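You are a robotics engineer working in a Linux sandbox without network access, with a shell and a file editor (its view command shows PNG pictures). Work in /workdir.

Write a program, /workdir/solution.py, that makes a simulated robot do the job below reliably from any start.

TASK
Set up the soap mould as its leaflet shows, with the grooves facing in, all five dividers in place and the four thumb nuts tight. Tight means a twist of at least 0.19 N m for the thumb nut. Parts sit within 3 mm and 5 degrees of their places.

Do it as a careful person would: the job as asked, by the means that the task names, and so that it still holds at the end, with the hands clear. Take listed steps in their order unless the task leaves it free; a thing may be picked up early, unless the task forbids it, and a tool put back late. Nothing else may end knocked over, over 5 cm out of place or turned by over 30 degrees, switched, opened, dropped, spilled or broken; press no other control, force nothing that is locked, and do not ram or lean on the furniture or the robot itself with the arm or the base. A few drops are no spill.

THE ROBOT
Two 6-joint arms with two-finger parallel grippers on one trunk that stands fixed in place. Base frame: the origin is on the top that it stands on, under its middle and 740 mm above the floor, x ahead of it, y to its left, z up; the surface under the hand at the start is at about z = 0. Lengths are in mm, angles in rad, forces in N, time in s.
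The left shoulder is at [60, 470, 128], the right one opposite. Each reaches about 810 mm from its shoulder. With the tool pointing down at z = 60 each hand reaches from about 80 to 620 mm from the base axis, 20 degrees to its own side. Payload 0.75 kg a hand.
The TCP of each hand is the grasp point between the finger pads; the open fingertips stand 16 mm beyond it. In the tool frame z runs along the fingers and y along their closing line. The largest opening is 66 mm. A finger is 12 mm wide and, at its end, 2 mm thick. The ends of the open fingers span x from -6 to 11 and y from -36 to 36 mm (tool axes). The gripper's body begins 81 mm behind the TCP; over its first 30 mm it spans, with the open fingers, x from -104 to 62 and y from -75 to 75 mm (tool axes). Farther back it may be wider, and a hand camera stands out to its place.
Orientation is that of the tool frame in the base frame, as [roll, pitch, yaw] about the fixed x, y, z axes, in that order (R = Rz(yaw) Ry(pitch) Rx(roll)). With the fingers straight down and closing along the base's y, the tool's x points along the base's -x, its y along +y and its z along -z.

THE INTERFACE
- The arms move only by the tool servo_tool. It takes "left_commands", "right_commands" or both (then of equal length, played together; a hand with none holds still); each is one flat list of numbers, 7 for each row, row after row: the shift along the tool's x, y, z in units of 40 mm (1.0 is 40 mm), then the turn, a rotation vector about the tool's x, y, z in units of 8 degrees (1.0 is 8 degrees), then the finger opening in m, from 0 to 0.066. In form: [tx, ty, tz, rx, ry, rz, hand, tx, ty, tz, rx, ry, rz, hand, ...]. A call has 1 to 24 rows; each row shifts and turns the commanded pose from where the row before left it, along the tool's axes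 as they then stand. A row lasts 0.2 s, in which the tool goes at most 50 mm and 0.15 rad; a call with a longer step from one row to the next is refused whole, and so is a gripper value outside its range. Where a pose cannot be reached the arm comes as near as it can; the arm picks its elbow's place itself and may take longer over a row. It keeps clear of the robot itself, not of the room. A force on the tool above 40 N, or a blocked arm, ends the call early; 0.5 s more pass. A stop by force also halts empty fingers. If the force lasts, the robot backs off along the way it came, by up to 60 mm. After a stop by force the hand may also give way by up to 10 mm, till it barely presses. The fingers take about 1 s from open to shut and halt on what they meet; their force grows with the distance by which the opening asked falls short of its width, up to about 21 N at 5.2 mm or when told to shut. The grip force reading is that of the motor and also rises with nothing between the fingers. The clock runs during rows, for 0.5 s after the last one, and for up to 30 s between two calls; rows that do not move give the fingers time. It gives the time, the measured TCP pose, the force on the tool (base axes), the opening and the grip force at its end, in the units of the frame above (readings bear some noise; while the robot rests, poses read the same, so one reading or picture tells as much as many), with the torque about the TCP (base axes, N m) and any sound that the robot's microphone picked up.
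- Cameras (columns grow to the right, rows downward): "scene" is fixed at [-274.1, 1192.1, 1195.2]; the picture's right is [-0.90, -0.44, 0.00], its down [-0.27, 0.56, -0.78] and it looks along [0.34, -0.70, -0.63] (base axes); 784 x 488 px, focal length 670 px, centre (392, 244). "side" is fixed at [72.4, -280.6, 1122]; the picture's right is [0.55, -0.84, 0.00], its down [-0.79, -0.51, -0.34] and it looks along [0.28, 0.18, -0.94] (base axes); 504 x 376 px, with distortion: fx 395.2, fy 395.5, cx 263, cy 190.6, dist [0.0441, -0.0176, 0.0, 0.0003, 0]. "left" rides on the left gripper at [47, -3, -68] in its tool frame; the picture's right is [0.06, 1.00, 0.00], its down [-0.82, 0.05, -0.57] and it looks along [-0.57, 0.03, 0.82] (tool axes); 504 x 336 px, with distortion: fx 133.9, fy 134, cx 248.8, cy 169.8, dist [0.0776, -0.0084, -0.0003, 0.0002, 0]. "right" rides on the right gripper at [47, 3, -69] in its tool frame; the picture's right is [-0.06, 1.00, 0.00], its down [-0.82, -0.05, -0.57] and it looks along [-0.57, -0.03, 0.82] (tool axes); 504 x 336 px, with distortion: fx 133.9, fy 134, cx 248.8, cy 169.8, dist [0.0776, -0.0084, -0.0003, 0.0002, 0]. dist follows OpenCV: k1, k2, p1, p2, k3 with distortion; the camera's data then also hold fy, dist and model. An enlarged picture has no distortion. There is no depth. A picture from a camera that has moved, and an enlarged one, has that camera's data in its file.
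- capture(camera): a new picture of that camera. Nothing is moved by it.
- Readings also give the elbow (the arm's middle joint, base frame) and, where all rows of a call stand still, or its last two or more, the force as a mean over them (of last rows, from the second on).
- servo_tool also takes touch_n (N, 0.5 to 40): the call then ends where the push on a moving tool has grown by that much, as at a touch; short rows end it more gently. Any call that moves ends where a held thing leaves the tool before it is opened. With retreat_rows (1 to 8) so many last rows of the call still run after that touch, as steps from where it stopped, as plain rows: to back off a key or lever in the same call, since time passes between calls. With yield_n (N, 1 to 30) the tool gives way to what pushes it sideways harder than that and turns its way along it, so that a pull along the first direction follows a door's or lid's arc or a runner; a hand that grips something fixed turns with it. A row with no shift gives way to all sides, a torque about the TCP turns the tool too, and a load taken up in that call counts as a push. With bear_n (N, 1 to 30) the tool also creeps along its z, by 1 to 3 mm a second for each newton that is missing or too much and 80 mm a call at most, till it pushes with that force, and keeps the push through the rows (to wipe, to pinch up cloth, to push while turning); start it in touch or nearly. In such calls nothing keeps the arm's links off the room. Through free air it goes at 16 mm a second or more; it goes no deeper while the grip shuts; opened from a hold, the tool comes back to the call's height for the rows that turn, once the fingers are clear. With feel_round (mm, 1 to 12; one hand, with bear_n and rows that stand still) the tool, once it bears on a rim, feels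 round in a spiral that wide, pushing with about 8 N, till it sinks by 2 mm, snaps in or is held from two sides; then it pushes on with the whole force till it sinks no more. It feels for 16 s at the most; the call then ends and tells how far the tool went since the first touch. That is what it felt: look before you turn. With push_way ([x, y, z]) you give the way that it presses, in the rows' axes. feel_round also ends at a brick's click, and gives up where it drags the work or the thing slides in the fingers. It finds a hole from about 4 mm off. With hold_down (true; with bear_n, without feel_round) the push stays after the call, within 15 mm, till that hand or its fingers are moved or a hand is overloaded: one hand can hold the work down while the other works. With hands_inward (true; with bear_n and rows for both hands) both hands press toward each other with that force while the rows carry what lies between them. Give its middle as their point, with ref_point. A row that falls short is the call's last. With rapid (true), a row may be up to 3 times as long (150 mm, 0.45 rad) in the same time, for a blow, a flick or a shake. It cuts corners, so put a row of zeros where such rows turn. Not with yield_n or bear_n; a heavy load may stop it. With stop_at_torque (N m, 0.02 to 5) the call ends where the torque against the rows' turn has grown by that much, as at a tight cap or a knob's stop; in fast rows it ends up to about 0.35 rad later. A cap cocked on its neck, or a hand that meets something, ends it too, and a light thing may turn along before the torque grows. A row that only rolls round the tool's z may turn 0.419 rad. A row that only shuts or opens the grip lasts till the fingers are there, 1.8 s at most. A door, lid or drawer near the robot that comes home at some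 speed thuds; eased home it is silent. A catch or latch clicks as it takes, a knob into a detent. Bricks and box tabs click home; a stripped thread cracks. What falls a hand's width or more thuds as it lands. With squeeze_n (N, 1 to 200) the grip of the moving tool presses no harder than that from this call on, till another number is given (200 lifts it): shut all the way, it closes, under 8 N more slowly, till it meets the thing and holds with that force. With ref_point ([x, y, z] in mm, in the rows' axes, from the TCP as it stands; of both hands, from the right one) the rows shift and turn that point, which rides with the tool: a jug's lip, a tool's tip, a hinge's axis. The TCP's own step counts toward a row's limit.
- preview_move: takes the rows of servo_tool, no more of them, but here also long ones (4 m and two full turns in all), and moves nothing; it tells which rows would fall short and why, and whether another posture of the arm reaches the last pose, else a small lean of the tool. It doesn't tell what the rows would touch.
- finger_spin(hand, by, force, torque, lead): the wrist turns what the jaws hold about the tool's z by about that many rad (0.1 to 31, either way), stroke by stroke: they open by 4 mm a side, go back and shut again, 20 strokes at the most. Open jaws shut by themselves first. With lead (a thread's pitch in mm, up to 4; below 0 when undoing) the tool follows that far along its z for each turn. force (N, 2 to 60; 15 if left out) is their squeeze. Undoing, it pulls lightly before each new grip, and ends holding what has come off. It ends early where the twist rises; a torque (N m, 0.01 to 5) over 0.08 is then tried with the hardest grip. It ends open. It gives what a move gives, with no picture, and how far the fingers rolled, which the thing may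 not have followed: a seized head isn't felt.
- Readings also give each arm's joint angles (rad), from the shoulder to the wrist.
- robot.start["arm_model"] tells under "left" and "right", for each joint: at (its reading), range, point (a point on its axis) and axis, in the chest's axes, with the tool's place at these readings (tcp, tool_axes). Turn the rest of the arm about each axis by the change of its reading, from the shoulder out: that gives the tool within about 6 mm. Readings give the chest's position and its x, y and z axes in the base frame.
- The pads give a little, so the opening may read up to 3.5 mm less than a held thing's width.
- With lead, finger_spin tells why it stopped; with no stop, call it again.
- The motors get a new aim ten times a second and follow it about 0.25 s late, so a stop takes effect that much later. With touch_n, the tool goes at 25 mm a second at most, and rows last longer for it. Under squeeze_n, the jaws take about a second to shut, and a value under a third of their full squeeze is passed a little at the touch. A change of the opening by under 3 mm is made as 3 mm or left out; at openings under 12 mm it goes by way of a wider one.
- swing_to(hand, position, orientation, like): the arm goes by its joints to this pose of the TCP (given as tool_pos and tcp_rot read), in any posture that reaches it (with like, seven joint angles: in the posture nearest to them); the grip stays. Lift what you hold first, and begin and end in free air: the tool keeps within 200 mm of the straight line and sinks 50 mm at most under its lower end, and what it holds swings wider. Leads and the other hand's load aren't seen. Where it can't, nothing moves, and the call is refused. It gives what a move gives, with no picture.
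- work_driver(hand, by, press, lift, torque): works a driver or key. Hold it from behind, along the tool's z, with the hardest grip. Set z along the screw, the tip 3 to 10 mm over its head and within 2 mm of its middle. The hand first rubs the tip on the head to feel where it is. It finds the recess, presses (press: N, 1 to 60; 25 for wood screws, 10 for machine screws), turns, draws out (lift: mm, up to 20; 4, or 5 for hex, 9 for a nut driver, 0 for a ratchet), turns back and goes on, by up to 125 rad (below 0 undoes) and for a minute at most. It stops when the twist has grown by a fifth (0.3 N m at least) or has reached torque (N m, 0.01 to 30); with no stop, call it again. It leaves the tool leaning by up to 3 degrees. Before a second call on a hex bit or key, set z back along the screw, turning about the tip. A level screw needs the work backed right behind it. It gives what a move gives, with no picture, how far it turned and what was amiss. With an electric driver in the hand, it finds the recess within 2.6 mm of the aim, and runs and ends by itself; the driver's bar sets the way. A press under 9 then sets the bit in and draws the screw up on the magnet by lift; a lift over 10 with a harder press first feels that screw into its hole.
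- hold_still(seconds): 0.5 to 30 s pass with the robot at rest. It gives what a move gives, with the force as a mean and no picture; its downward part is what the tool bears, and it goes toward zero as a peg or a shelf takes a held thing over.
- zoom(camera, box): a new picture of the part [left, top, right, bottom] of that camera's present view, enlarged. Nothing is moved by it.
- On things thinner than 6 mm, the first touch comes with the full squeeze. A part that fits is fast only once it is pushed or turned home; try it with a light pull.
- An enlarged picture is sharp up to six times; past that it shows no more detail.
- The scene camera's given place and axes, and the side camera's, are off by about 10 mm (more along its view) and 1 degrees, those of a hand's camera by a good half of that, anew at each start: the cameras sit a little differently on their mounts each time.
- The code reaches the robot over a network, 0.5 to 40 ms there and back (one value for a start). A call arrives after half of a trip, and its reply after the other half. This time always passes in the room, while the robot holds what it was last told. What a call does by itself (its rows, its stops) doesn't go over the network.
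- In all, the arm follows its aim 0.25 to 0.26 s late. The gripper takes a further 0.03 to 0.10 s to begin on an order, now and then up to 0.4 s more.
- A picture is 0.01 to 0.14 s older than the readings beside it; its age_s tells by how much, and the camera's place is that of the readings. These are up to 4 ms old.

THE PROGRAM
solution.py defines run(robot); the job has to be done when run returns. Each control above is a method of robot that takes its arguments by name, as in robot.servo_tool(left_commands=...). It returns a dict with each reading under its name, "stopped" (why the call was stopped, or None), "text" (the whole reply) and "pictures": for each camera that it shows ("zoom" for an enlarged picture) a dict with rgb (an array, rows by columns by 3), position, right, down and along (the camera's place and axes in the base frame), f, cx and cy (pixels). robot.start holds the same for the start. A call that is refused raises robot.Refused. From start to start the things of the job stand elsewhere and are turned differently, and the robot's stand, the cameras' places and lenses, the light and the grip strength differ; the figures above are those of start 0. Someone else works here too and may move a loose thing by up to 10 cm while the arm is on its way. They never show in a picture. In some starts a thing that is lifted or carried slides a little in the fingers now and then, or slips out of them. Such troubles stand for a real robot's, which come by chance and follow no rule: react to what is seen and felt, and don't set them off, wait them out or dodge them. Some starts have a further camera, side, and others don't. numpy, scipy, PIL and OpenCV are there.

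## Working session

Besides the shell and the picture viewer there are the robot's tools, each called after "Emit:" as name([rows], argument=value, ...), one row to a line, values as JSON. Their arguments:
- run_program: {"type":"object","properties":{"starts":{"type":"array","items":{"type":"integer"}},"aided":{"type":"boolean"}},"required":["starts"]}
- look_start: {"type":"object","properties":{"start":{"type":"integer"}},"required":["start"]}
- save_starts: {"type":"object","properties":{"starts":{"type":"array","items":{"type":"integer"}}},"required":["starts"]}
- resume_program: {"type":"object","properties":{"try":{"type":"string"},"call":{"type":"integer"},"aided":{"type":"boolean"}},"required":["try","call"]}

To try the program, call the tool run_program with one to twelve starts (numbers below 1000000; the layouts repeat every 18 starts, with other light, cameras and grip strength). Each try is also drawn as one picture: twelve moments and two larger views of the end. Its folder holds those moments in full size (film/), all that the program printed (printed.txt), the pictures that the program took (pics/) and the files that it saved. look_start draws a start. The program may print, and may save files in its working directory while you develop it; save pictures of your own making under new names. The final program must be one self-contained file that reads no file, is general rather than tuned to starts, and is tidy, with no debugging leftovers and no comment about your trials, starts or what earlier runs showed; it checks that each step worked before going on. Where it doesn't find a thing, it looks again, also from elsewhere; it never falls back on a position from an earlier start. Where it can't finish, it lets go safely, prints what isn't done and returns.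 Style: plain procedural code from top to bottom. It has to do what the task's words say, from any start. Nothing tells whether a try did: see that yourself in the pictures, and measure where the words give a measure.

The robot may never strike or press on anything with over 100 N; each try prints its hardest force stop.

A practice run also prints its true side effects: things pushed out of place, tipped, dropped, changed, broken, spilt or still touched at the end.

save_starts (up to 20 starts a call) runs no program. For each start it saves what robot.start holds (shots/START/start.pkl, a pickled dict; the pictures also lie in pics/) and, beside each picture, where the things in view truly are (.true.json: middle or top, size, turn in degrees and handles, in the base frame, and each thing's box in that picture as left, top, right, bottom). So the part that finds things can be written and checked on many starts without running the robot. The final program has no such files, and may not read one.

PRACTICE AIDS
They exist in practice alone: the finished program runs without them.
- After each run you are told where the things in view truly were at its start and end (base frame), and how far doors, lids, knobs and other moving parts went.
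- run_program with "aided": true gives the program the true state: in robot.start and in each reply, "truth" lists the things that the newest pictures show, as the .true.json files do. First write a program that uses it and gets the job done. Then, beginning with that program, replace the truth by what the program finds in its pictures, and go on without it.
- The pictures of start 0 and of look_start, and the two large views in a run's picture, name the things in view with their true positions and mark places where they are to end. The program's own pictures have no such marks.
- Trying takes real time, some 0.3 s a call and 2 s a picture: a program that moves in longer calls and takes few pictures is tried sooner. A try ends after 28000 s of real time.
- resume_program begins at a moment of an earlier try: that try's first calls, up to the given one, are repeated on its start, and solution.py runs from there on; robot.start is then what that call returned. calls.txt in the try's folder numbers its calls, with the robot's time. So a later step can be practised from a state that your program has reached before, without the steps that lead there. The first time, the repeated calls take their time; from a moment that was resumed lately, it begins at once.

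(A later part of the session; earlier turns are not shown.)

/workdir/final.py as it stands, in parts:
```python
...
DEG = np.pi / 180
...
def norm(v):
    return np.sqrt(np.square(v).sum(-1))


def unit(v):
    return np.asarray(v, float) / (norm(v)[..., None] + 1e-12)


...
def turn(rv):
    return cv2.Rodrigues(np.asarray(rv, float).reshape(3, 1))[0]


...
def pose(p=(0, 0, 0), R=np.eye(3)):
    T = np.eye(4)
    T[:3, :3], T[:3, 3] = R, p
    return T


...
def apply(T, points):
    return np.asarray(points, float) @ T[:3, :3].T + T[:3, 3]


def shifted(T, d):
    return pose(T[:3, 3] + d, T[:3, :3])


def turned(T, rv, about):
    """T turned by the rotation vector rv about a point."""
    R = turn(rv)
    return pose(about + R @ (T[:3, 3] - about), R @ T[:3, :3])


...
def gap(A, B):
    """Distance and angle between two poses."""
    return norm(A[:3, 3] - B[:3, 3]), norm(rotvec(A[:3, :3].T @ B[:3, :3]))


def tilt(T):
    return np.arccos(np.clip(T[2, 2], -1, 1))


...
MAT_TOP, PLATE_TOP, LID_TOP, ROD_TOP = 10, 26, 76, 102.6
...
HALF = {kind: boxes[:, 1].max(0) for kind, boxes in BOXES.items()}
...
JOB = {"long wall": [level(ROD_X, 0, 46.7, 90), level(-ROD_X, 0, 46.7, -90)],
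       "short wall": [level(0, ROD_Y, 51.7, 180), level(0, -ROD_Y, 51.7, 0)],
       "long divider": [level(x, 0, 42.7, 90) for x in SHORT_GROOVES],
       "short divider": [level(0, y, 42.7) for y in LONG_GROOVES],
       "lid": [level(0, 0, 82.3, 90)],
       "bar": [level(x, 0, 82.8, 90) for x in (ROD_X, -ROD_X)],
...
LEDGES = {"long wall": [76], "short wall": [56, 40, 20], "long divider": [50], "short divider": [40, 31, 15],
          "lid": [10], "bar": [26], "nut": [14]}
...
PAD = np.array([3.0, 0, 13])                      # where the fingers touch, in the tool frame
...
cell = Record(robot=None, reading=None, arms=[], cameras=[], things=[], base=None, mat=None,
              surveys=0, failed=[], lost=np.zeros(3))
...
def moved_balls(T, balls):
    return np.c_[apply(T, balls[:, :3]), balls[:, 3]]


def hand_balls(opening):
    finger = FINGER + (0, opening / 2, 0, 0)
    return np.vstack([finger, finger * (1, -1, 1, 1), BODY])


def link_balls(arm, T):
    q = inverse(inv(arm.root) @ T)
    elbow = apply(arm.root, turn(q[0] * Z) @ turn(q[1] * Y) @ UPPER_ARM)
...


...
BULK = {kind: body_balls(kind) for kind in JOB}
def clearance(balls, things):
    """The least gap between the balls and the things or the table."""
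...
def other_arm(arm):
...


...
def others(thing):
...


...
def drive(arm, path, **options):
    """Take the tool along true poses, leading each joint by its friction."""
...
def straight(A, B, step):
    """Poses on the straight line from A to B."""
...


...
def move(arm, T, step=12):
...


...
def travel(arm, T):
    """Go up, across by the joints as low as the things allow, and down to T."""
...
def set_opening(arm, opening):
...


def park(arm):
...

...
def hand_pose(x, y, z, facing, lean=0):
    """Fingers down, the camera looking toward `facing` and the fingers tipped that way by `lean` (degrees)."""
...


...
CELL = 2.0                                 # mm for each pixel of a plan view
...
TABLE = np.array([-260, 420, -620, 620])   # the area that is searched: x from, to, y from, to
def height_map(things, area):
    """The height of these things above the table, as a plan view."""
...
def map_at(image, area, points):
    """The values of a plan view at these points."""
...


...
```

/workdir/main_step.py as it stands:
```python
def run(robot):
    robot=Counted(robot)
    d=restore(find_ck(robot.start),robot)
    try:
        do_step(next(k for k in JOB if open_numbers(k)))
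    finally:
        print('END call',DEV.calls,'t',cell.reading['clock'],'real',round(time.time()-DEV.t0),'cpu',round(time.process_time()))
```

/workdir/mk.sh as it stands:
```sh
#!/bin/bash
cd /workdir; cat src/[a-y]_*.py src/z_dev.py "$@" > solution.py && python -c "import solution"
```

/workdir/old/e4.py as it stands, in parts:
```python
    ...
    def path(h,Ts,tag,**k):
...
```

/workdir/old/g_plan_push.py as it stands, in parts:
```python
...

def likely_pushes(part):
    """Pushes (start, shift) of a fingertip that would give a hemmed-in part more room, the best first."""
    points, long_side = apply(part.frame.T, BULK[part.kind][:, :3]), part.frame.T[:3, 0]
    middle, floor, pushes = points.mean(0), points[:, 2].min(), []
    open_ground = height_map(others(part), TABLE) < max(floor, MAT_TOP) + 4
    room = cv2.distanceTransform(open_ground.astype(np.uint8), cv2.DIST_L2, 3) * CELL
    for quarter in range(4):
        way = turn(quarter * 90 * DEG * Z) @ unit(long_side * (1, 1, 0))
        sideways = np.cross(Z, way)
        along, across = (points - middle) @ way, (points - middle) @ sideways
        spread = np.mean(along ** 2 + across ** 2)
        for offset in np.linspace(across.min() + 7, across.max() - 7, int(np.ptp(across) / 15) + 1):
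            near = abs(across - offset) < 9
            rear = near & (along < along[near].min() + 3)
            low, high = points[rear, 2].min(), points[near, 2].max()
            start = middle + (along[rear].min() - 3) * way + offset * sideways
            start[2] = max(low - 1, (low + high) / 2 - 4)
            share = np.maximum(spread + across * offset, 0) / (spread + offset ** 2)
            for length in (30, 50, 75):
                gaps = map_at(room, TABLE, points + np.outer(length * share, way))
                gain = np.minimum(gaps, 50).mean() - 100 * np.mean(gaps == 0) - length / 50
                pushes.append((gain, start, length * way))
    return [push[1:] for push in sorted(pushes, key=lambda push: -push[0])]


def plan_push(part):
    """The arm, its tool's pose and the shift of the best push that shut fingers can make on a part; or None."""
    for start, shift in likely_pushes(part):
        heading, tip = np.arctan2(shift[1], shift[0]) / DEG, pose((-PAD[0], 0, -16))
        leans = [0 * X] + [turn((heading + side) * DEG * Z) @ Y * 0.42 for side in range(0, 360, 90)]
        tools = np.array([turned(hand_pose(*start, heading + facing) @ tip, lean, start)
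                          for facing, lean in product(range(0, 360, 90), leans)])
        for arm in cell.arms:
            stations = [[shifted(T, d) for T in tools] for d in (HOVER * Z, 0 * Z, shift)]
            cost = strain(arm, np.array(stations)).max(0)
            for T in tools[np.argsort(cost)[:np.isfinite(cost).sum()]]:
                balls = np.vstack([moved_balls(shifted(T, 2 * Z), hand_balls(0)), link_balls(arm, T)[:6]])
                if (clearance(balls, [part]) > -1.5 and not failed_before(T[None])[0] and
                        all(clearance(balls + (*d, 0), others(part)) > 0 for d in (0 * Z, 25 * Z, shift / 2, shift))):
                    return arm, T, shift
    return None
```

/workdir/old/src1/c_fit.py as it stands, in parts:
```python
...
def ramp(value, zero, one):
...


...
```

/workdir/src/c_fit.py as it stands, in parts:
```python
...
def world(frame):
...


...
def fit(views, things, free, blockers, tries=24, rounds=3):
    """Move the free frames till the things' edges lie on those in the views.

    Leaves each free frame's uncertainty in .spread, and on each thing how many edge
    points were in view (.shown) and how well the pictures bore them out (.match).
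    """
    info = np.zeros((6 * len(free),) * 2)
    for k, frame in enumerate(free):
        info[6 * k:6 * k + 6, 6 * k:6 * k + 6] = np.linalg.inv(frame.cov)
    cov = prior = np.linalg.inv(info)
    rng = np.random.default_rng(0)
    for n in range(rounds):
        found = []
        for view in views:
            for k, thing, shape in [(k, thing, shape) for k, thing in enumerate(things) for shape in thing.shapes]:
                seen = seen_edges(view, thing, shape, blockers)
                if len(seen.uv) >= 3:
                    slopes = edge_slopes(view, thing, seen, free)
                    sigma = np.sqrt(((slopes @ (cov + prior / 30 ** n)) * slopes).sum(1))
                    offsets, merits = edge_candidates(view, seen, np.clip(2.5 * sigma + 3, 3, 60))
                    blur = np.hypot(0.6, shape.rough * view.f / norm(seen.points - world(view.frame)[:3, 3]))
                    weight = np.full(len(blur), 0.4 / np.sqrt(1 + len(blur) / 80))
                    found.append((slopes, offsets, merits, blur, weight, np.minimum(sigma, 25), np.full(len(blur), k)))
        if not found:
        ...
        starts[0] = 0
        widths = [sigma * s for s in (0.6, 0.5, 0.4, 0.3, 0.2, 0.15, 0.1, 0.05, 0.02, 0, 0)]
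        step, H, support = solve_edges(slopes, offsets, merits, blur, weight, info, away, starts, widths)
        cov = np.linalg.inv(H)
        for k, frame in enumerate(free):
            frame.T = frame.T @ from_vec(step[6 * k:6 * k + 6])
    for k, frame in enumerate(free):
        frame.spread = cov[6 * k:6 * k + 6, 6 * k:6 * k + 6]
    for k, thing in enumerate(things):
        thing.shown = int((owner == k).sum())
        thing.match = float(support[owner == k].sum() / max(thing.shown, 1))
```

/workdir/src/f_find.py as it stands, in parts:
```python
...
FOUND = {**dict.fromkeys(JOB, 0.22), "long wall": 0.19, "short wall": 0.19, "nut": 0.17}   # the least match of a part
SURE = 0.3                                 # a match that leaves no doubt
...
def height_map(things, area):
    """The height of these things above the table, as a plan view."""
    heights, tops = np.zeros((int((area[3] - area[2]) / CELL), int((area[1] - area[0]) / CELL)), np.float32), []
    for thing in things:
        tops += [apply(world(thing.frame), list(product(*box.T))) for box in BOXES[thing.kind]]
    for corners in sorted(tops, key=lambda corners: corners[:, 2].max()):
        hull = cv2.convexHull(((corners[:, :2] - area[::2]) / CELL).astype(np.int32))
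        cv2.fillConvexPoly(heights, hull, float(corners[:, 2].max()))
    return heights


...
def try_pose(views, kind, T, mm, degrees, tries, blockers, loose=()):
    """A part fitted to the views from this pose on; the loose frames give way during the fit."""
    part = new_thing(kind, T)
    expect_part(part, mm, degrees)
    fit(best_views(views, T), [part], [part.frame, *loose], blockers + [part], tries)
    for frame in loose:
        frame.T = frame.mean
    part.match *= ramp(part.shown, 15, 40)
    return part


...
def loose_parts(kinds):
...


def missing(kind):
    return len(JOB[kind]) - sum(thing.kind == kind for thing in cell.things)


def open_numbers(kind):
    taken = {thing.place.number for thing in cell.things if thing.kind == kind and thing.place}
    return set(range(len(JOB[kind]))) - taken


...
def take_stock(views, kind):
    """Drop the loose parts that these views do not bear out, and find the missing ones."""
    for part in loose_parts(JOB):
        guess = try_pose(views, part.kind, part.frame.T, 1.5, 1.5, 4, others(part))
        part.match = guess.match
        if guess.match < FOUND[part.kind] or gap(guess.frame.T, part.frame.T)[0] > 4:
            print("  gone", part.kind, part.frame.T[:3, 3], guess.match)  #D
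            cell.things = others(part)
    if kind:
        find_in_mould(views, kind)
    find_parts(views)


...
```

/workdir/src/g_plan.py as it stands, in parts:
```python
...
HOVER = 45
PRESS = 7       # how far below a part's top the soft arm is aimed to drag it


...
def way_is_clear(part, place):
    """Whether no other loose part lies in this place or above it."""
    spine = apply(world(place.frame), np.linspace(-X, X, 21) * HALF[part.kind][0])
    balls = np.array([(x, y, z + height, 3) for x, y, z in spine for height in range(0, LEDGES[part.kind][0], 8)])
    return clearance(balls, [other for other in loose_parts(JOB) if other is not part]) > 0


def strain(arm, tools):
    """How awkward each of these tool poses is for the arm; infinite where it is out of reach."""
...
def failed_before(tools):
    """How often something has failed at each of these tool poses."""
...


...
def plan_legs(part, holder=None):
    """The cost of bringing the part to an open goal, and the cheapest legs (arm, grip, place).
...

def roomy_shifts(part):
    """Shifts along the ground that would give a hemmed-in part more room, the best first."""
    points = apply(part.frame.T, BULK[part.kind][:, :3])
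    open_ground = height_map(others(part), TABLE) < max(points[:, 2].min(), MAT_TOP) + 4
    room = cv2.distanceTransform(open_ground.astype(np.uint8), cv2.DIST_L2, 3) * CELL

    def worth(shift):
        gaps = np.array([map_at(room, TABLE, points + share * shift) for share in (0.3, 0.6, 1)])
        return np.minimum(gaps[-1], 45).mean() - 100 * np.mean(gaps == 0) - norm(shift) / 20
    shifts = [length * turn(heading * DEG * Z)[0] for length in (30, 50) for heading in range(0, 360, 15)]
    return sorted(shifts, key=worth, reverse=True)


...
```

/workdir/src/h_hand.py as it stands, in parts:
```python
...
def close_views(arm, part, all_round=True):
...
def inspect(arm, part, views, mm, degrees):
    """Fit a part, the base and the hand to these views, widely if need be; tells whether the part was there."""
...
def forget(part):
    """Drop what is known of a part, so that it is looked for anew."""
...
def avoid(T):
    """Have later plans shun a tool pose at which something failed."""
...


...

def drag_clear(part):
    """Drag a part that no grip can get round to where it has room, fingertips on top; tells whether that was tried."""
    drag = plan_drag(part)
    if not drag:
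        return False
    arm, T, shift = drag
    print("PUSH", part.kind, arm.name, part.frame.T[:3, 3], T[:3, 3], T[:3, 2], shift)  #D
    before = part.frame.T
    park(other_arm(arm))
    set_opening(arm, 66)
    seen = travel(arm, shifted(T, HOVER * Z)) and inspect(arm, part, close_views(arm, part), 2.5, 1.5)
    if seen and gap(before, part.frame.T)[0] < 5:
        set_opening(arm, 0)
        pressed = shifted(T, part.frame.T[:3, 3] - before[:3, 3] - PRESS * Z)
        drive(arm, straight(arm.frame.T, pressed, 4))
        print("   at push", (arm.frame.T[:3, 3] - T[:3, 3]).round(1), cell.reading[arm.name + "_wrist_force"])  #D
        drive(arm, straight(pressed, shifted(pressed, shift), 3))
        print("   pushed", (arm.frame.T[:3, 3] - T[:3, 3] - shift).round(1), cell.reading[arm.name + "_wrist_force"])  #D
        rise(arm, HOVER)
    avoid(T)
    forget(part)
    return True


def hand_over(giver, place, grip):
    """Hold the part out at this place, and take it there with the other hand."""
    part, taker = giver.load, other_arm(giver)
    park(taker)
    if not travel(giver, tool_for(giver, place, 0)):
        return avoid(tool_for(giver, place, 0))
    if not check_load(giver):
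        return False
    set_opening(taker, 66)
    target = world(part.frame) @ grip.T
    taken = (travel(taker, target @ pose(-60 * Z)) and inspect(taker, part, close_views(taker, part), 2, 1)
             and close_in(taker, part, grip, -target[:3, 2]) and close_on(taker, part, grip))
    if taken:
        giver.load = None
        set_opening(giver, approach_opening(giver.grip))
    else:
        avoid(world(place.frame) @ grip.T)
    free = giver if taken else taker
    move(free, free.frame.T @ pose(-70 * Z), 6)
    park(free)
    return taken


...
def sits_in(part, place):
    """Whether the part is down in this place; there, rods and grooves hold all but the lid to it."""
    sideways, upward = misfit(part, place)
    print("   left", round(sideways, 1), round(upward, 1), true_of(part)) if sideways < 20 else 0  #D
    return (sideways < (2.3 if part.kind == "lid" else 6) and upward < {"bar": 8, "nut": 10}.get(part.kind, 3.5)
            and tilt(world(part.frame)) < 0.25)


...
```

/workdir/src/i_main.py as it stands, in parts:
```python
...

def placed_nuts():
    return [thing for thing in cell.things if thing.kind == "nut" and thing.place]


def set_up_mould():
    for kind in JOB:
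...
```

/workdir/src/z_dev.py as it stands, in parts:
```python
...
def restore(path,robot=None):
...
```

```bash
cd /workdir && rm -rf old/src_037 && cp -r src old/src_037 && python - <<'E'
import re
def sub(f,a,b):
    s=open(f).read();assert a in s,(f,a);open(f,'w').write(s.replace(a,b,1))
# --- per-shape match
sub('src/c_fit.py','''    points were in view (.shown) and how well the pictures bore them out (.match).
    """
''','''    points were in view (.shown) and how well the pictures bore them out (.match), also for its weakest shape.
    """
''')
sub('src/c_fit.py','''    rng = np.random.default_rng(0)
''','''    rng, pieces = np.random.default_rng(0), [(thing, shape) for thing in things for shape in thing.shapes]
''')
sub('src/c_fit.py','''            for k, thing, shape in [(k, thing, shape) for k, thing in enumerate(things) for shape in thing.shapes]:
''','''            for k, (thing, shape) in enumerate(pieces):
''')
sub('src/c_fit.py','''    for k, thing in enumerate(things):
        thing.shown = int((owner == k).sum())
        thing.match = float(support[owner == k].sum() / max(thing.shown, 1))
''','''    for thing in things:
        shares = [support[owner == k] for k, piece in enumerate(pieces) if piece[0] is thing]
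        thing.shown = sum(map(len, shares))
        thing.match = float(sum(map(np.sum, shares)) / max(thing.shown, 1))
        thing.weakest = min((float(share.mean()) for share in shares if len(share) > 60), default=1)
''')
sub('src/f_find.py','''    part.match *= ramp(part.shown, 15, 40)
''','''    part.match = min(part.match, 0.1 + 3 * part.weakest) * ramp(part.shown, 15, 40)
''')
sub('src/f_find.py','''    """Drop the loose parts that these views do not bear out, and find the missing ones."""
    for part in loose_parts(JOB):
        guess = try_pose(views, part.kind, part.frame.T, 1.5, 1.5, 4, others(part))
        part.match = guess.match
        if guess.match < FOUND[part.kind] or gap(guess.frame.T, part.frame.T)[0] > 4:
''','''    """Drop the loose parts that the views do not bear out and the placed ones that moved; find the missing ones."""
    for part in loose_parts(JOB) + placed_parts(kind):
        guess = try_pose(views, part.kind, world(part.frame), 1.5, 1.5, 4, others(part))
        part.match, moved = guess.match, gap(guess.frame.T, world(part.frame))[0] > 4
        if (moved and part.match > SURE) if part.place else (moved or part.match < FOUND[part.kind]):
''')
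sub('src/f_find.py','''def missing(kind):
''','''def placed_parts(kind):
    return [thing for thing in cell.things if thing.kind == kind and thing.place]


def missing(kind):
''')
sub('src/f_find.py','''    taken = {thing.place.number for thing in cell.things if thing.kind == kind and thing.place}
    return set(range(len(JOB[kind]))) - taken
''','''    return set(range(len(JOB[kind]))) - {part.place.number for part in placed_parts(kind)}
''')
s=open('src/i_main.py').read()
s=s.replace('''def placed_nuts():
    return [thing for thing in cell.things if thing.kind == "nut" and thing.place]


''','').replace('placed_nuts()','placed_parts("nut")')
open('src/i_main.py','w').write(s)
sub('src/h_hand.py','''    return (sideways < (2.3 if part.kind == "lid" else 6) and upward < {"bar": 8, "nut": 10}.get(part.kind, 3.5)
''','''    return (sideways < (2.3 if part.kind == "lid" else 6) and -5 < upward < {"bar": 8, "nut": 10}.get(part.kind, 3.5)
''')
sub('src/g_plan.py','''    spine = apply(world(place.frame), np.linspace(-X, X, 21) * HALF[part.kind][0])
    balls = np.array([(x, y, z + height, 3) for x, y, z in spine for height in range(0, LEDGES[part.kind][0], 8)])
    return clearance(balls, [other for other in loose_parts(JOB) if other is not part]) > 0
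''','''    bulk = moved_balls(world(place.frame), BULK[part.kind])
    balls = np.vstack([bulk + (0, 0, height, 0) for height in range(0, LEDGES[part.kind][0] + 8, 4)])
    return clearance(balls, [other for other in loose_parts(JOB) if other is not part]) > 2
''')
E
grep -h "   left " runs/0[23][0-9]_start*/log.txt runs/0[23][0-9]_start*/printed.txt 2>/dev/null | awk '{print $3}' | sort -n | head -12 | tr '\n' ' '; grep -n "placed_parts" src/*.py | cut -c1-170
```

```text
-9.9 -8.7 -2.8 -2.7 -2.3 -2.3 -2.1 -2.1 -1.9 -1.9 -1.9 -1.8 src/f_find.py:262:def placed_parts(kind):
src/f_find.py:271:    return set(range(len(JOB[kind]))) - {part.place.number for part in placed_parts(kind)}
src/f_find.py:349:    for part in loose_parts(JOB) + placed_parts(kind):
src/i_main.py:93:        for nut in placed_parts("nut"):
src/i_main.py:110:    undone += [f"a nut took only {nut.twist:.2f} N m" for nut in placed_parts("nut") if nut.twist < 0.19]
src/i_main.py:112:    print("Twists of the nuts, N m:", *(f"{nut.twist:.2f}" for nut in placed_parts("nut")))
```

```bash
cd /workdir && python - <<'E'
def sub(f,a,b):
    s=open(f).read();assert a in s,(f,a);open(f,'w').write(s.replace(a,b,1))
sub('src/g_plan.py','''[other for other in loose_parts(JOB) if other is not part]) > 2''','''[other for other in loose_parts(JOB) if other is not part]) > 4.5''')
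s=open('src/g_plan.py').read()
s=s[:s.index('def roomy_shifts')].replace("PRESS = 7       # how far below a part's top the soft arm is aimed to drag it\n","")
s+='''def likely_pushes(part):
    """Pushes (contact, shift) on the sides of a hemmed-in part that would give it more room, the best first."""
    points = apply(part.frame.T, BULK[part.kind][:, :3])
    middle, pushes = points.mean(0), []
    open_ground = height_map(others(part), TABLE) < max(points[:, 2].min(), MAT_TOP) + 4
    room = cv2.distanceTransform(open_ground.astype(np.uint8), cv2.DIST_L2, 3) * CELL
    for quarter in range(4):
        way = turn(quarter * 90 * DEG * Z) @ unit(part.frame.T[:3, 0] * (1, 1, 0))
        sideways = np.cross(Z, way)
        along, across = (points - middle) @ way, (points - middle) @ sideways
        spread = np.mean(along ** 2 + across ** 2)
        for offset in np.linspace(-1, 1, 2 * int(np.ptp(across) / 30) + 3)[1:-1] * np.ptp(across) / 2:
            near = abs(across - offset) < 9
            rear = near & (along < along[near].min() + 12)
            contact = (middle + along[rear].min() * way + offset * sideways) * (1, 1, 0)
            contact[2] = (points[rear, 2].min() + points[rear, 2].max()) / 2 - 5
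            share = (spread + across * offset) / (spread + offset ** 2)   # a push off the middle turns the part
            for length in (30, 50, 80):
                gaps = [map_at(room, TABLE, points + np.outer(gone * share, way)) for gone in (length / 2, length)]
                gain = np.minimum(gaps[1], 45).mean() - 100 * np.mean(np.equal(gaps, 0)) - length / 30
                pushes.append((gain, contact, length * way))
    return [push[1:] for push in sorted(pushes, key=lambda push: -push[0])]


def plan_push(part):
    """The arm, the pose of its shut fingers behind a hemmed-in part, and the shift that pushes it clear; or None."""
    for (contact, shift), back in product(likely_pushes(part), (7, 12)):
        heading, tip = np.arctan2(shift[1], shift[0]) / DEG, contact - back * unit(shift)
        leans = [0 * X] + [0.4 * turn((heading + side) * DEG * Z)[1] for side in range(0, 360, 45)]
        tools = np.array([turned(hand_pose(*tip, heading + facing) @ pose((-PAD[0], 0, -16)), lean, tip)
                          for facing, lean in product(range(0, 360, 90), leans)])
        shift = shift + back * unit(shift)
        stations = [[shifted(T, d) for T in tools] for d in (HOVER * Z, 0 * Z, shift)]
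        costs = np.array([strain(arm, np.array(stations)).max(0) + failed_before(tools) for arm in cell.arms])
        for a, k in sorted(zip(*np.nonzero(costs < 1)), key=lambda choice: costs[choice]):
            balls = np.vstack([moved_balls(tools[k], hand_balls(0)), link_balls(cell.arms[a], tools[k])[:6]])
            balls[:, 2] += 5
            if (all(clearance(balls + (0, 0, height, 0), cell.things) > 1.5 for height in (0, 8, 16, 30)) and
                    all(clearance(balls + (*shift * share, 0), others(part)) > 1.5 for share in (0.25, 0.5, 0.75, 1))):
                return cell.arms[a], tools[k], shift
    return None
'''
open('src/g_plan.py','w').write(s)
s=open('src/h_hand.py').read()
a,b=s.index('def drag_clear'),s.index('def hand_over')
s=s[:a]+'''def push_clear(part):
    """Push a part that no grip can get round to where it has room; tells whether that was tried."""
    push = plan_push(part)
    if not push:
        return False
    arm, T, shift = push
    print("PUSH", part.kind, arm.name, part.frame.T[:3, 3], T[:3, 3], T[:3, 2], shift)  #D
    before = part.frame.T
    park(other_arm(arm))
    set_opening(arm, 66)
    seen = travel(arm, shifted(T, HOVER * Z)) and inspect(arm, part, close_views(arm, part), 2.5, 1.5)
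    avoid(T)
    if seen and gap(before, part.frame.T)[0] < 8:
        T = shifted(T, part.frame.T[:3, 3] - before[:3, 3])
        set_opening(arm, 0)
        for height in (28, 16, 8):
            move(arm, shifted(T, height * Z), 4)
        print("   at push", (arm.frame.T[:3, 3] - T[:3, 3]).round(1), cell.reading[arm.name + "_wrist_force"])  #D
        drive(arm, straight(arm.frame.T, T, 3) + straight(T, shifted(T, shift), 4))
        print("   pushed", (arm.frame.T[:3, 3] - T[:3, 3] - shift).round(1), cell.reading[arm.name + "_wrist_force"])  #D
        move(arm, shifted(arm.frame.T, HOVER * Z - 10 * unit(shift)), 6)
    forget(part)
    return True


'''+s[b:]
open('src/h_hand.py','w').write(s)
sub('src/i_main.py','drag_clear','push_clear')
E
cat dev.py | head -5; cat > v/p2.py <<'E'
import sys,glob
exec(open('dev.py').read())
cv2.setNumThreads(1)
def cases():
    out=[]
    for log in sorted(glob.glob('runs/037_start*/log.txt')):
        last=None;new=True
        for l in open(log):
            if 'DUMP' in l: last=os.path.dirname(log)+'/s/%04d.pkl'%int(l.split()[1])
            if 'CHECKPOINT' in l: ck=os.path.dirname(log)+'/ck_%s.pkl'%l.split('call')[1].split()[0]
            if 'DROP' in l: new=True
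            if 'PUSH' in l and new: out.append(ck);new=False
    for s in '80 81 82 83 1003 1009 1014 1015 99991'.split():
        c=sorted(glob.glob(f'runs/034_start{s}/ck_*.pkl'),key=lambda f:int(f.split('ck_')[1][:-4]));out.append(c[-1])
    return out
for f in cases()[int(sys.argv[1])::2]:
    d=restore(f);kind=d['name'];cell.failed=[]
    for part in loose_parts([kind]):
        if np.isfinite(plan_legs(part)[0]): continue
        print('==',f,kind,part.frame.T[:3,3].round(),part.frame.T[:3,0],round(tilt(part.frame.T)/DEG),flush=True)
        for k in range(3):
            t=time.time();p=plan_push(part);t=time.time()-t
            if not p: print('    none',round(t));break
            arm,T,shift=p;tip=apply(T,(3,0,16));cell.failed.append(T)
            way=unit(shift);pts=apply(part.frame.T,BULK[kind][:,:3]);m=pts.mean(0);off=(tip-m)@np.cross(Z,way);sp=np.mean(norm((pts-m)[:,:2])**2);L=norm(shift)-12
            part.frame.T=shifted(turned(part.frame.T,-Z*L*off/(sp+off**2),m),way*L*sp/(sp+off**2))
            c=plan_legs(part)[0]
            print('   ',arm.name,'tip',tip.round(1),'z',T[:3,2],'y',T[:3,1],'shift',shift.round(),'off',round(off),f'{t:.0f}s then',round(c,1),flush=True)
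            if np.isfinite(c): break
E
(timeout 570 python v/p2.py 0 > /tmp/p0.txt 2>&1 &) ; timeout 570 python v/p2.py 1 > /tmp/p1.txt 2>&1; sleep 3; cat /tmp/p0.txt /tmp/p1.txt
```

```text
import glob,json,sys
for _f in sorted(glob.glob('/workdir/src/*.py')): exec(compile(open(_f).read(),_f,'exec'))
def load(i):
    d=restore(f'/workdir/runs/{"010" if i<9 else "011"}_start{i}/ck_survey.pkl');return unpack(d['views'])
== runs/037_start1009/ck_204.pkl long wall [117.  -3.  18.] [-0. -1.  0.] 90
    left tip [112.8 126.1  12.6] z [ 0.   -0.39 -0.92] y [ 1. -0.  0.] shift [ -0. -37.   0.] off -10 3s then inf
    left tip [107.5 101.   12.6] z [-0.29 -0.26 -0.92] y [ 0.08 -0.96  0.25] shift [  1. -37.   0.] off -10 3s then inf
    right tip [  94.  -149.6   12.7] z [ 0.  0. -1.] y [-0.08  1.    0.  ] shift [42.  3.  0.] off -95 3s then 8.8
== runs/037_start1009/ck_1413.pkl short divider [  21. -155.   11.] [1.   0.08 0.  ] 91
    right tip [ 104.2 -140.9    6.8] z [ 0.03  0.39 -0.92] y [-0.08  0.92  0.38] shift [-92.  -7.   0.] off -8 2s then 8.4
== runs/037_start1015/ck_423.pkl short wall [ -10. -178.   34.] [-1.  0.  0.] 1
    right tip [  80.  -178.3   39.3] z [-0.28  0.28 -0.92] y [ 0.96  0.04 -0.28] shift [-87.   0.   0.] off 0 2s then 0.5
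== runs/037_start80/ck_914.pkl short wall [  31. -261.   24.] [1. 0. 0.] 77
    right tip [  86.6 -294.2   24.9] z [ 0.  0. -1.] y [-1. -0.  0.] shift [-0. 57.  0.] off -55 3s then 11.2
== runs/037_start82/ck_249.pkl long wall [120.   5.  18.] [-0.  1. -0.] 89
    left tip [105.1 133.6  12.8] z [-0.28 -0.27 -0.92] y [-0.04  0.96 -0.27] shift [  0. -57.   0.] off -10 2s then inf
    left tip [115.7  89.8  12.9] z [-0.03 -0.39 -0.92] y [ 1.    0.06 -0.06] shift [  7. -87.   0.] off 10 3s then inf
    right tip [  92.  -152.5   13. ] z [ 0.  0. -1.] y [0.05 1.   0.  ] shift [92. -4.  0.] off -41 2s then 8.3
== runs/037_start99991/ck_879.pkl long divider [110. -75.  20.] [0.03 1.   0.  ] 123
    right tip [  87.2 -129.5   23.7] z [-0.01  0.39 -0.92] y [0.03 0.92 0.39] shift [57. -2.  0.] off -56 2s then inf
    right tip [107.5 -41.   23.8] z [-0.19  0.34 -0.92] y [ 0.96  0.28 -0.1 ] shift [36. 10.  0.] off 42 0s then inf
== runs/037_start1009/ck_979.pkl long divider [118. -65.  12.] [0. 1. 0.] 89
    left tip [118.7  53.4   7.7] z [ 0.   -0.39 -0.92] y [-0.   -0.92  0.39] shift [ -0. -87.   0.] off 0 2s then 8.3
== runs/037_start1009/ck_2230.pkl bar [109.  66.  14.] [-0.01  1.    0.  ] 2
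    left tip [ 92.7 147.2   8.9] z [ 0.27 -0.28 -0.92] y [0.96 0.05 0.27] shift [37.  0.  0.] off 81 2s then 11.8
== runs/037_start1015/ck_1521.pkl short divider [  29. -158.   12.] [1. 0. 0.] 91
    right tip [ -50.1 -150.3    6.6] z [ 0.  0. -1.] y [1. 0. 0.] shift [87.  0.  0.] off 8 2s then 8.9
== runs/037_start80/ck_2147.pkl short divider [ -4. -89.  64.] [ 1.   -0.   -0.09] 89
    right tip [-83.1 -88.3  65.2] z [ 0.  0. -1.] y [-1.  0.  0.] shift [87. -0.  0.] off 0 4s then 9.2
== runs/037_start83/ck_223.pkl long wall [133. -11.  17.] [ 0.07 -1.   -0.  ] 89
    right tip [ 108.4 -108.3   11.4] z [ 0.03  0.39 -0.92] y [-0.08  0.92  0.39] shift [42.  3.  0.] off -95 2s then 8.6
== runs/034_start80/ck_1086.pkl short wall [  32. -263.   23.] [1.   0.   0.01] 77
    right tip [  73.3 -296.1   24.4] z [-0.39  0.   -0.92] y [ 0.92  0.   -0.39] shift [-0. 57.  0.] off -42 2s then 11.2
== runs/034_start1003/ck_2197.pkl bar [115.  22.  17.] [-0.01  1.   -0.  ] 1
    right tip [ 116.8 -106.6   11.8] z [ 0.01  0.39 -0.92] y [-1.   -0.01 -0.01] shift [-1. 87.  0.] off 0 3s then inf
    left tip [ 93.1 137.7  11.6] z [-0.01 -0.39 -0.92] y [-0.02  0.92 -0.39] shift [42.  1.  0.] off 41 2s then 0.2
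== runs/034_start1014/ck_2401.pkl bar [ 73. 147.  16.] [1.   0.   0.01] 1
    left tip [100.4 126.5  11.3] z [-0.39  0.   -0.92] y [ 0. -1. -0.] shift [-0. 92.  0.] off -27 1s then 0.2
== runs/034_start99991/ck_1069.pkl long divider [117. -64.  12.] [0.01 1.   0.  ] 91
    left tip [109.3  54.    7.8] z [ 0.   -0.39 -0.92] y [ 0.01  0.92 -0.39] shift [ -0. -87.   0.] off -8 2s then 8.3
```

```bash
cd /workdir && ./mk.sh main_step.py
```

```text
(no output)
```

Emit:
resume_program(try="037_start83", call=223, aided=true)

```text
start 83: the program ran to its end; ended at 467 s after 148 calls; force stops 0; side effects: none; picture: runs/038_start83/film.png
truly, at the start (base frame, mm): long mould wall middle [460.0, 45.0, 30.0], turned -90.0 degrees; short mould wall middle [303.0, -133.0, 35.0], turned -180.0 degrees; long divider middle [460.0, -255.0, 26.0], turned -90.0 degrees; clamp bar middle [425.0, 340.0, 16.0], turned -90.0 degrees; long mould wall middle [518.0, 45.0, 30.0], turned 90.0 degrees; short mould wall middle [351.0, -188.0, 35.0], turned 6.0 degrees; long divider middle [518.0, -255.0, 26.0], turned -90.0 degrees; clamp bar middle [475.0, 340.0, 16.0], turned -90.0 degrees; short divider middle [310.0, -245.0, 26.0], turned 0.0 degrees; short divider middle [310.0, -297.0, 26.0], turned 0.0 degrees; short divider middle [310.0, -349.0, 26.0], turned 0.0 degrees; mould lid middle [276.0, 371.0, 32.0], turned -18.0 degrees; thumb nut middle [576.0, 323.0, 10.0], turned 179.0 degrees; thumb nut middle [530.0, 370.0, 18.0], turned -90.0 degrees; thumb nut middle [551.0, 460.0, 18.0], turned -151.0 degrees; thumb nut middle [530.0, 250.0, 18.0], turned -90.0 degrees
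truly, at the end (base frame, mm): long mould wall middle [238.0, 44.0, 47.0], turned -90.0 degrees; short mould wall middle [303.0, -133.0, 35.0], turned -180.0 degrees; long divider middle [460.0, -255.0, 26.0], turned -90.0 degrees; clamp bar middle [425.0, 340.0, 16.0], turned -90.0 degrees; long mould wall middle [389.0, 44.0, 47.0], turned 90.0 degrees; short mould wall middle [351.0, -188.0, 35.0], turned 6.0 degrees; long divider middle [518.0, -255.0, 26.0], turned -90.0 degrees; clamp bar middle [475.0, 340.0, 16.0], turned -90.0 degrees; short divider middle [310.0, -245.0, 26.0], turned 0.0 degrees; short divider middle [310.0, -297.0, 26.0], turned 0.0 degrees; short divider middle [310.0, -349.0, 26.0], turned 0.0 degrees; mould lid middle [276.0, 371.0, 32.0], turned -18.0 degrees; thumb nut middle [576.0, 323.0, 10.0], turned 179.0 degrees; thumb nut middle [530.0, 370.0, 18.0], turned -90.0 degrees; thumb nut middle [551.0, 460.0, 18.0], turned -151.0 degrees; thumb nut middle [530.0, 250.0, 18.0], turned -90.0 degrees
```

```bash
cd /workdir; grep -E "PUSH|push|STOPPED|LOST|PLAN|CARRY|left [0-9]|CHANGED|closed|find|gone|END" runs/038_start83/log.txt | cut -c1-200
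```

```text
PUSH long wall right [133.35 -11.28  16.9 ] [ 110.9  -114.33   26.26] [ 0.03  0.39 -0.92] [41.88  3.12  0.  ]
   at push [-1.4 -0.8  6.8] [3.5, 1.3, 3.5]
   pushed [-3.6  1.9 -0.1] [-13.1, -8.5, 3.6]
   LOST long wall
  find long wall [149.  -4.  17.] 0.51 0.49 552
PLAN long wall [148.99  -3.84  17.47] 8.8 r[x27 l90]>air(-40,-46,150 y0 t45) l[x-14 l0]>goal(-74,-1,47 y-90 t0)
   closed 39.7 25.5
CARRY long wall 8.1 r[x27 l91]>air(-40,-46,150 y0 t45) l[x-14 l0]>goal(-74,-1,47 y-90 t0)
   closed 15.4 25.5
CARRY long wall 0.1 l[x-14 l0]>goal(-75,-1,47 y-90 t0)
   left 1.1 -0.6 truth [-75.  -1.  47.] y-90 t0 est-truth [ 0.3 -0.1 -1.1] y-90.1 t0.8
END call 371 t 467.3 real 479 cpu 27
```

Emit:
resume_program(try="037_start1009", call=204, aided=true)

```text
start 1009: the program ran to its end; ended at 1463 s after 778 calls; force stops 1, the hardest at 40 N; side effects: none; picture: runs/039_start1009/film.png
truly, at the start (base frame, mm): long mould wall middle [460.0, -5.0, 30.0], turned -90.0 degrees; short mould wall middle [303.0, -183.0, 35.0], turned -180.0 degrees; long divider middle [460.0, -305.0, 26.0], turned -90.0 degrees; clamp bar middle [425.0, 290.0, 16.0], turned -90.0 degrees; long mould wall middle [518.0, -5.0, 30.0], turned 90.0 degrees; short mould wall middle [303.0, -233.0, 35.0], turned 0.0 degrees; long divider middle [518.0, -305.0, 26.0], turned -90.0 degrees; clamp bar middle [475.0, 290.0, 16.0], turned -90.0 degrees; short divider middle [310.0, -295.0, 26.0], turned 0.0 degrees; short divider middle [310.0, -347.0, 26.0], turned 0.0 degrees; short divider middle [310.0, -399.0, 26.0], turned 0.0 degrees; mould lid middle [218.0, 261.0, 32.0], turned 81.0 degrees; thumb nut middle [379.0, 396.0, 18.0], turned -141.0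 degrees; thumb nut middle [575.0, 368.0, 11.0], turned -16.0 degrees; thumb nut middle [520.0, 323.0, 18.0], turned 71.0 degrees; thumb nut middle [518.0, 188.0, 18.0], turned -109.0 degrees
truly, at the end (base frame, mm): long mould wall middle [457.0, -9.0, 18.0], turned -99.0 degrees; short mould wall middle [303.0, -183.0, 35.0], turned 180.0 degrees; long divider middle [460.0, -305.0, 26.0], turned -90.0 degrees; clamp bar middle [428.0, 290.0, 16.0], turned -91.0 degrees; long mould wall middle [238.0, 1.0, 30.0], turned -90.0 degrees; short mould wall middle [303.0, -233.0, 35.0], turned 0.0 degrees; long divider middle [518.0, -305.0, 26.0], turned -90.0 degrees; clamp bar middle [475.0, 290.0, 16.0], turned -90.0 degrees; short divider middle [310.0, -295.0, 26.0], turned 0.0 degrees; short divider middle [310.0, -347.0, 26.0], turned 0.0 degrees; short divider middle [310.0, -399.0, 26.0], turned 0.0 degrees; mould lid middle [210.0, 262.0, 32.0], turned 85.0 degrees; thumb nut middle [378.0, 396.0, 19.0], turned -142.0 degrees; thumb nut middle [576.0, 368.0, 11.0], turned -16.0 degrees; thumb nut middle [520.0, 323.0, 18.0], turned 71.0 degrees; thumb nut middle [518.0, 188.0, 18.0], turned -109.0 degrees
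```

```bash
cd /workdir; ls runs | tail -3; grep -E "PUSH|push|STOPPED|LOST|PLAN|CARRY|left [0-9]|CHANGED|closed|find|gone|END|fallen|in mould|DUMP|CHECK|MISSED" runs/039_start1009/log.txt | cut -c1-220
```

```text
037_start99991
038_start83
039_start1009
PUSH long wall left [117.47  -2.88  17.65] [112.78 129.6   28.52] [ 0.   -0.39 -0.92] [ -0.08 -37.     0.  ]
   at push [-0.1  0.1  8.2] [2.1, -1.6, 4.7]
   pushed [ 7.1 11.1  0.7] [-8.9, 11.0, 4.3]
   LOST long wall
  DUMP 267
  in mould long wall 1 [np.float64(0.01), np.float64(0.01)] [ 0.4 -1.4 74.4]
  find long wall [120.   2.  39.] 0.14 0.14 807
  find long wall [120. -27.  18.] 0.44 0.44 735
CHECKPOINT long wall call 268 t 394.7 real 349 cpu 19
PUSH long wall right [120.18 -27.03  17.68] [ 121.77 -165.11   26.23] [-0.01  0.39 -0.92] [ 1.02 36.99  0.  ]
   at push [-0.7 -0.4  7.3] [2.3, 1.2, 4.0]
   pushed [ 0.9 -3.  -0.3] [-7.9, -6.9, 2.2]
   LOST long wall
  DUMP 328
  in mould long wall 1 [np.float64(0.02), np.float64(0.03)] [-2.3 -0.5 77.8]
  find long wall [112.  43.  41.] 0.22 0.22 1009
  fallen [(6, 0.5, 121.0, 6.0, 18.0), (16, 0.44, 121.0, 6.0, 18.0), (1, 0.43, 121.0, 6.0, 18.0), (0, 0.43, 121.0, 6.0, 18.0)]
  find long wall [121.   6.  18.] 0.5 0.51 972
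CHECKPOINT long wall call 329 t 501.0 real 560 cpu 136
PUSH long wall left [120.83   6.19  18.05] [121.11 141.45  27.91] [ 0.01 -0.39 -0.92] [ -0.66 -36.99   0.  ]
   at push [-0.1 -0.   7.1] [4.0, -1.0, 4.1]
   pushed [ 1.2  6.2 -0.9] [-8.6, 9.0, 2.3]
   LOST long wall
  DUMP 391
  in mould long wall 1 [np.float64(0.01), np.float64(0.01)] [ 0.4  0.4 73.9]
  find long wall [-118. -455.   22.] 0.12 0.13 168
  find long wall [121. -20.  18.] 0.48 0.49 929
CHECKPOINT long wall call 392 t 590.4 real 663 cpu 154
PUSH long wall right [120.64 -19.68  17.98] [ 123.22 -152.24   28.85] [-0.01  0.39 -0.92] [ 0.77 36.99  0.  ]
   at push [-0.6  0.2  8.4] [0.9, 1.6, 3.7]
   pushed [ 0.6 -1.9  0.1] [-8.1, -8.2, 3.0]
   LOST long wall
  DUMP 452
  in mould long wall 1 [np.float64(0.01), np.float64(0.03)] [-0.8 -1.3 77.8]
  find long wall [ 261. -316.   23.] 0.16 0.17 404
  find long wall [121.  14.  18.] 0.55 0.55 870
CHECKPOINT long wall call 453 t 675.8 real 769 cpu 172
PUSH long wall left [120.93  14.23  17.67] [140.32 149.27  27.62] [ 0.   -0.39 -0.92] [ -0.39 -37.     0.  ]
   at push [ 0.2 -0.4  9.8] [2.8, -1.6, 4.1]
   pushed [ 2.1  7.  -1.2] [-10.0, 9.2, 2.1]
   LOST long wall
  DUMP 513
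  in mould long wall 1 [np.float64(0.02), np.float64(0.03)] [-0.8  1.2 76.7]
  find long wall [115.  14.  34.] 0.12 0.13 1138
  find long wall [120. -11.  18.] 0.51 0.51 1038
CHECKPOINT long wall call 514 t 759.0 real 863 cpu 190
PUSH long wall right [120.08 -11.44  17.9 ] [ 124.35 -146.85   27.37] [-0.01  0.39 -0.92] [ 1.15 36.98  0.  ]
   at push [-0.7  0.1  7.8] [1.0, 0.4, 3.9]
   pushed [ 2.5 -6.8 -1.3] [-9.4, -7.8, 1.5]
   LOST long wall
  DUMP 575
  in mould long wall 1 [np.float64(0.01), np.float64(0.01)] [ 1.5 -0.  77.2]
  find long wall [121.  14.  18.] 0.45 0.45 738
CHECKPOINT long wall call 576 t 843.6 real 954 cpu 206
PUSH long wall left [121.22  14.02  17.59] [139.13 146.11  28.27] [ 0.01 -0.39 -0.92] [ -0.88 -36.99   0.  ]
   at push [-0.6 -1.1 12. ] [-2.3, 0.7, 8.5]
   pushed [1.6 2.1 1. ] [-9.3, 8.0, 4.6]
   LOST long wall
  DUMP 636
  in mould long wall 1 [np.float64(0.02), np.float64(0.02)] [-0.7  0.1 74.3]
  find long wall [117.  14.  35.] 0.21 0.21 1066
  fallen [(3, 0.49, 121.0, -20.0, 18.0), (46, 0.49, 121.0, -20.0, 18.0), (8, 0.41, 121.0, -20.0, 18.0), (1, 0.41, 121.0, -20.0, 18.0)]
  find long wall [121. -20.  18.] 0.49 0.49 967
CHECKPOINT long wall call 637 t 948.5 real 1189 cpu 330
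PUSH long wall right [121.07 -19.75  17.99] [ 109.91 -151.78   28.91] [-0.02  0.39 -0.92] [ 1.93 36.95  0.  ]
   at push [0.5 0.3 8.7] [1.2, 0.0, 3.9]
   pushed [ 4.9 -8.7  0.2] [-6.9, -9.5, 5.7]
   LOST long wall
  DUMP 699
  in mould long wall 1 [np.float64(0.01), np.float64(0.01)] [ 0.3 -0.4 74.5]
  find long wall [-119. -457.   19.] 0.12 0.12 174
  find long wall [125.   7.  18.] 0.5 0.5 870
CHECKPOINT long wall call 700 t 1038.8 real 1303 cpu 350
PUSH long wall left [124.71   7.27  17.8 ] [126.66 140.27  26.64] [ 0.28 -0.27 -0.92] [ -1.23 -36.98   0.  ]
   at push [-0.4 -0.4  7.8] [3.1, -0.2, 4.1]
   pushed [ 4.7  7.  -0.3] [-7.2, 11.0, 4.0]
   LOST long wall
  DUMP 760
  in mould long wall 1 [np.float64(0.01), np.float64(0.04)] [-1.4 -1.  78. ]
  find long wall [ 261. -315.   23.] 0.15 0.15 409
  find long wall [126. -19.  18.] 0.52 0.52 905
CHECKPOINT long wall call 761 t 1128.1 real 1412 cpu 368
PUSH long wall right [126.05 -18.61  17.57] [ 113.72 -156.08   26.13] [-0.02  0.39 -0.92] [ 2.17 36.94  0.  ]
   at push [-0.2  0.6  7.9] [1.0, 1.0, 3.3]
   pushed [-0.3 -3.5 -0.3] [-7.9, -7.2, 3.4]
   LOST long wall
  DUMP 821
  in mould long wall 1 [np.float64(0.02), np.float64(0.02)] [ 0.1  0.5 74.1]
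  find long wall [126.  30.  34.] 0.18 0.18 1248
  find long wall [130.  -2.  18.] 0.43 0.43 1330
CHECKPOINT long wall call 822 t 1212.7 real 1510 cpu 386
PUSH long wall left [129.77  -2.24  17.75] [105.62 114.64  26.58] [-0.27 -0.28 -0.92] [41.98 -1.41  0.  ]
      move [ -6.5 -10.5  20.5] 2.28 MISSED
   STOPPED stopped in row 7 (left hand): the force on the tool passed its limit at 40 N (the readings are from after the stop); the commanded pose is now the measured one [1.0, 0.5, -0.2] [ 97.92 102.67  51.03]
      move [ -7.5 -12.4  16.8] 2.26 MISSED
   at push [ -7.5 -12.4  24.8] [1.0, 0.5, -0.2]
   pushed [-24.  -17.2  22.8] [-28.1, 16.4, 18.9]
   LOST long wall
   STOPPED stopped in row 24 (left hand): the held thing left the tool; the commanded pose is now the measured one [2.2, 0.5, 2.6] [ 27.5  393.33 249.93]
      travel [ 58.8 -53.8  41.8] 20.86 MISSED
  DUMP 881
  gone lid [-95.02 266.46  31.36] 0.10793976186859536
  gone bar [112.41 295.24  16.  ] 0.1949866973670797
  gone nut [ 66.13 402.02  17.95] 0.013602858092456618
  in mould long wall 1 [np.float64(0.01), np.float64(0.02)] [-0.4 -1.6 77.7]
  find lid [-163.  273.   31.] 0.1 0.1 821
  find long wall [ 92. 276.  58.] 0.42 0.42 1424
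  find nut [208. 328.  18.] 0.47 0.48 151
  find bar [115. 293.  18.] 0.33 0.4 389
  find bar [134. 278.  81.] 0.27 0.27 954
  find lid [160. 409. 124.] 0.11 0.12 943
  find lid [-163.  273.   31.] 0.1 0.1 822
  find nut [208. 328.  18.] 0.49 0.49 127
  find nut [207. 196.  27.] 0.34 0.27 138
CHECKPOINT long wall call 882 t 1320.9 real 1678 cpu 430
PLAN long wall [ 91.52 276.22  58.4 ] 0.2 l[x14 l0]>goal(-78,6,47 y-90 t0)
   closed 15.2 32.5
CHECKPOINT long wall call 896 t 1337.4 real 1704 cpu 431
CARRY long wall 0.1 l[x13 l1]>goal(-78,6,47 y-90 t0)
   left 9.4 -14.9 truth [-75.   6.  30.] y-90 t0 est-truth [-1.  -0.2  1.7] y-90.2 t0.3
   left 10.0 -15.9 truth [-75.   6.  30.] y-90 t0 est-truth [-1.   0.2  0.8] y-90.2 t0.4
   LOST long wall
  DUMP 981
  gone bar [134.26 277.64  80.62] 0.07751239674616985
  in mould long wall 1 [np.float64(0.03), np.float64(0.03)] [ 2.1  0.7 -4.7]
  find lid [ 335. -327.   26.] 0.11 0.11 940
  find lid [ 154. -522.   25.] 0.1 0.1 857
  find bar [115. 295.  16.] 0.29 0.29 952
  find long wall [141.  34.  39.] 0.18 0.19 1001
  find nut [208. 329.  18.] 0.41 0.41 213
  find lid [ 154. -522.   25.] 0.1 0.1 857
  find lid [  32. -523.   20.] 0.1 0.1 947
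  find nut [206. 193.  18.] 0.46 0.46 182
  find nut [208. 329.  18.] 0.4 0.41 212
  fallen [(10, 0.24, -68.0, 18.0, 43.0), (18, 0.19, -74.0, 4.0, 49.0), (23, 0.19, -74.0, 17.0, 49.0), (35, 0.16, -15.0, -156.0, 97.0)]
  find long wall [-69.  19.  43.] 0.24 0.28 593
CHECKPOINT long wall call 982 t 1463.0 real 1932 cpu 538
END call 982 t 1463.0 real 1932 cpu 538
```

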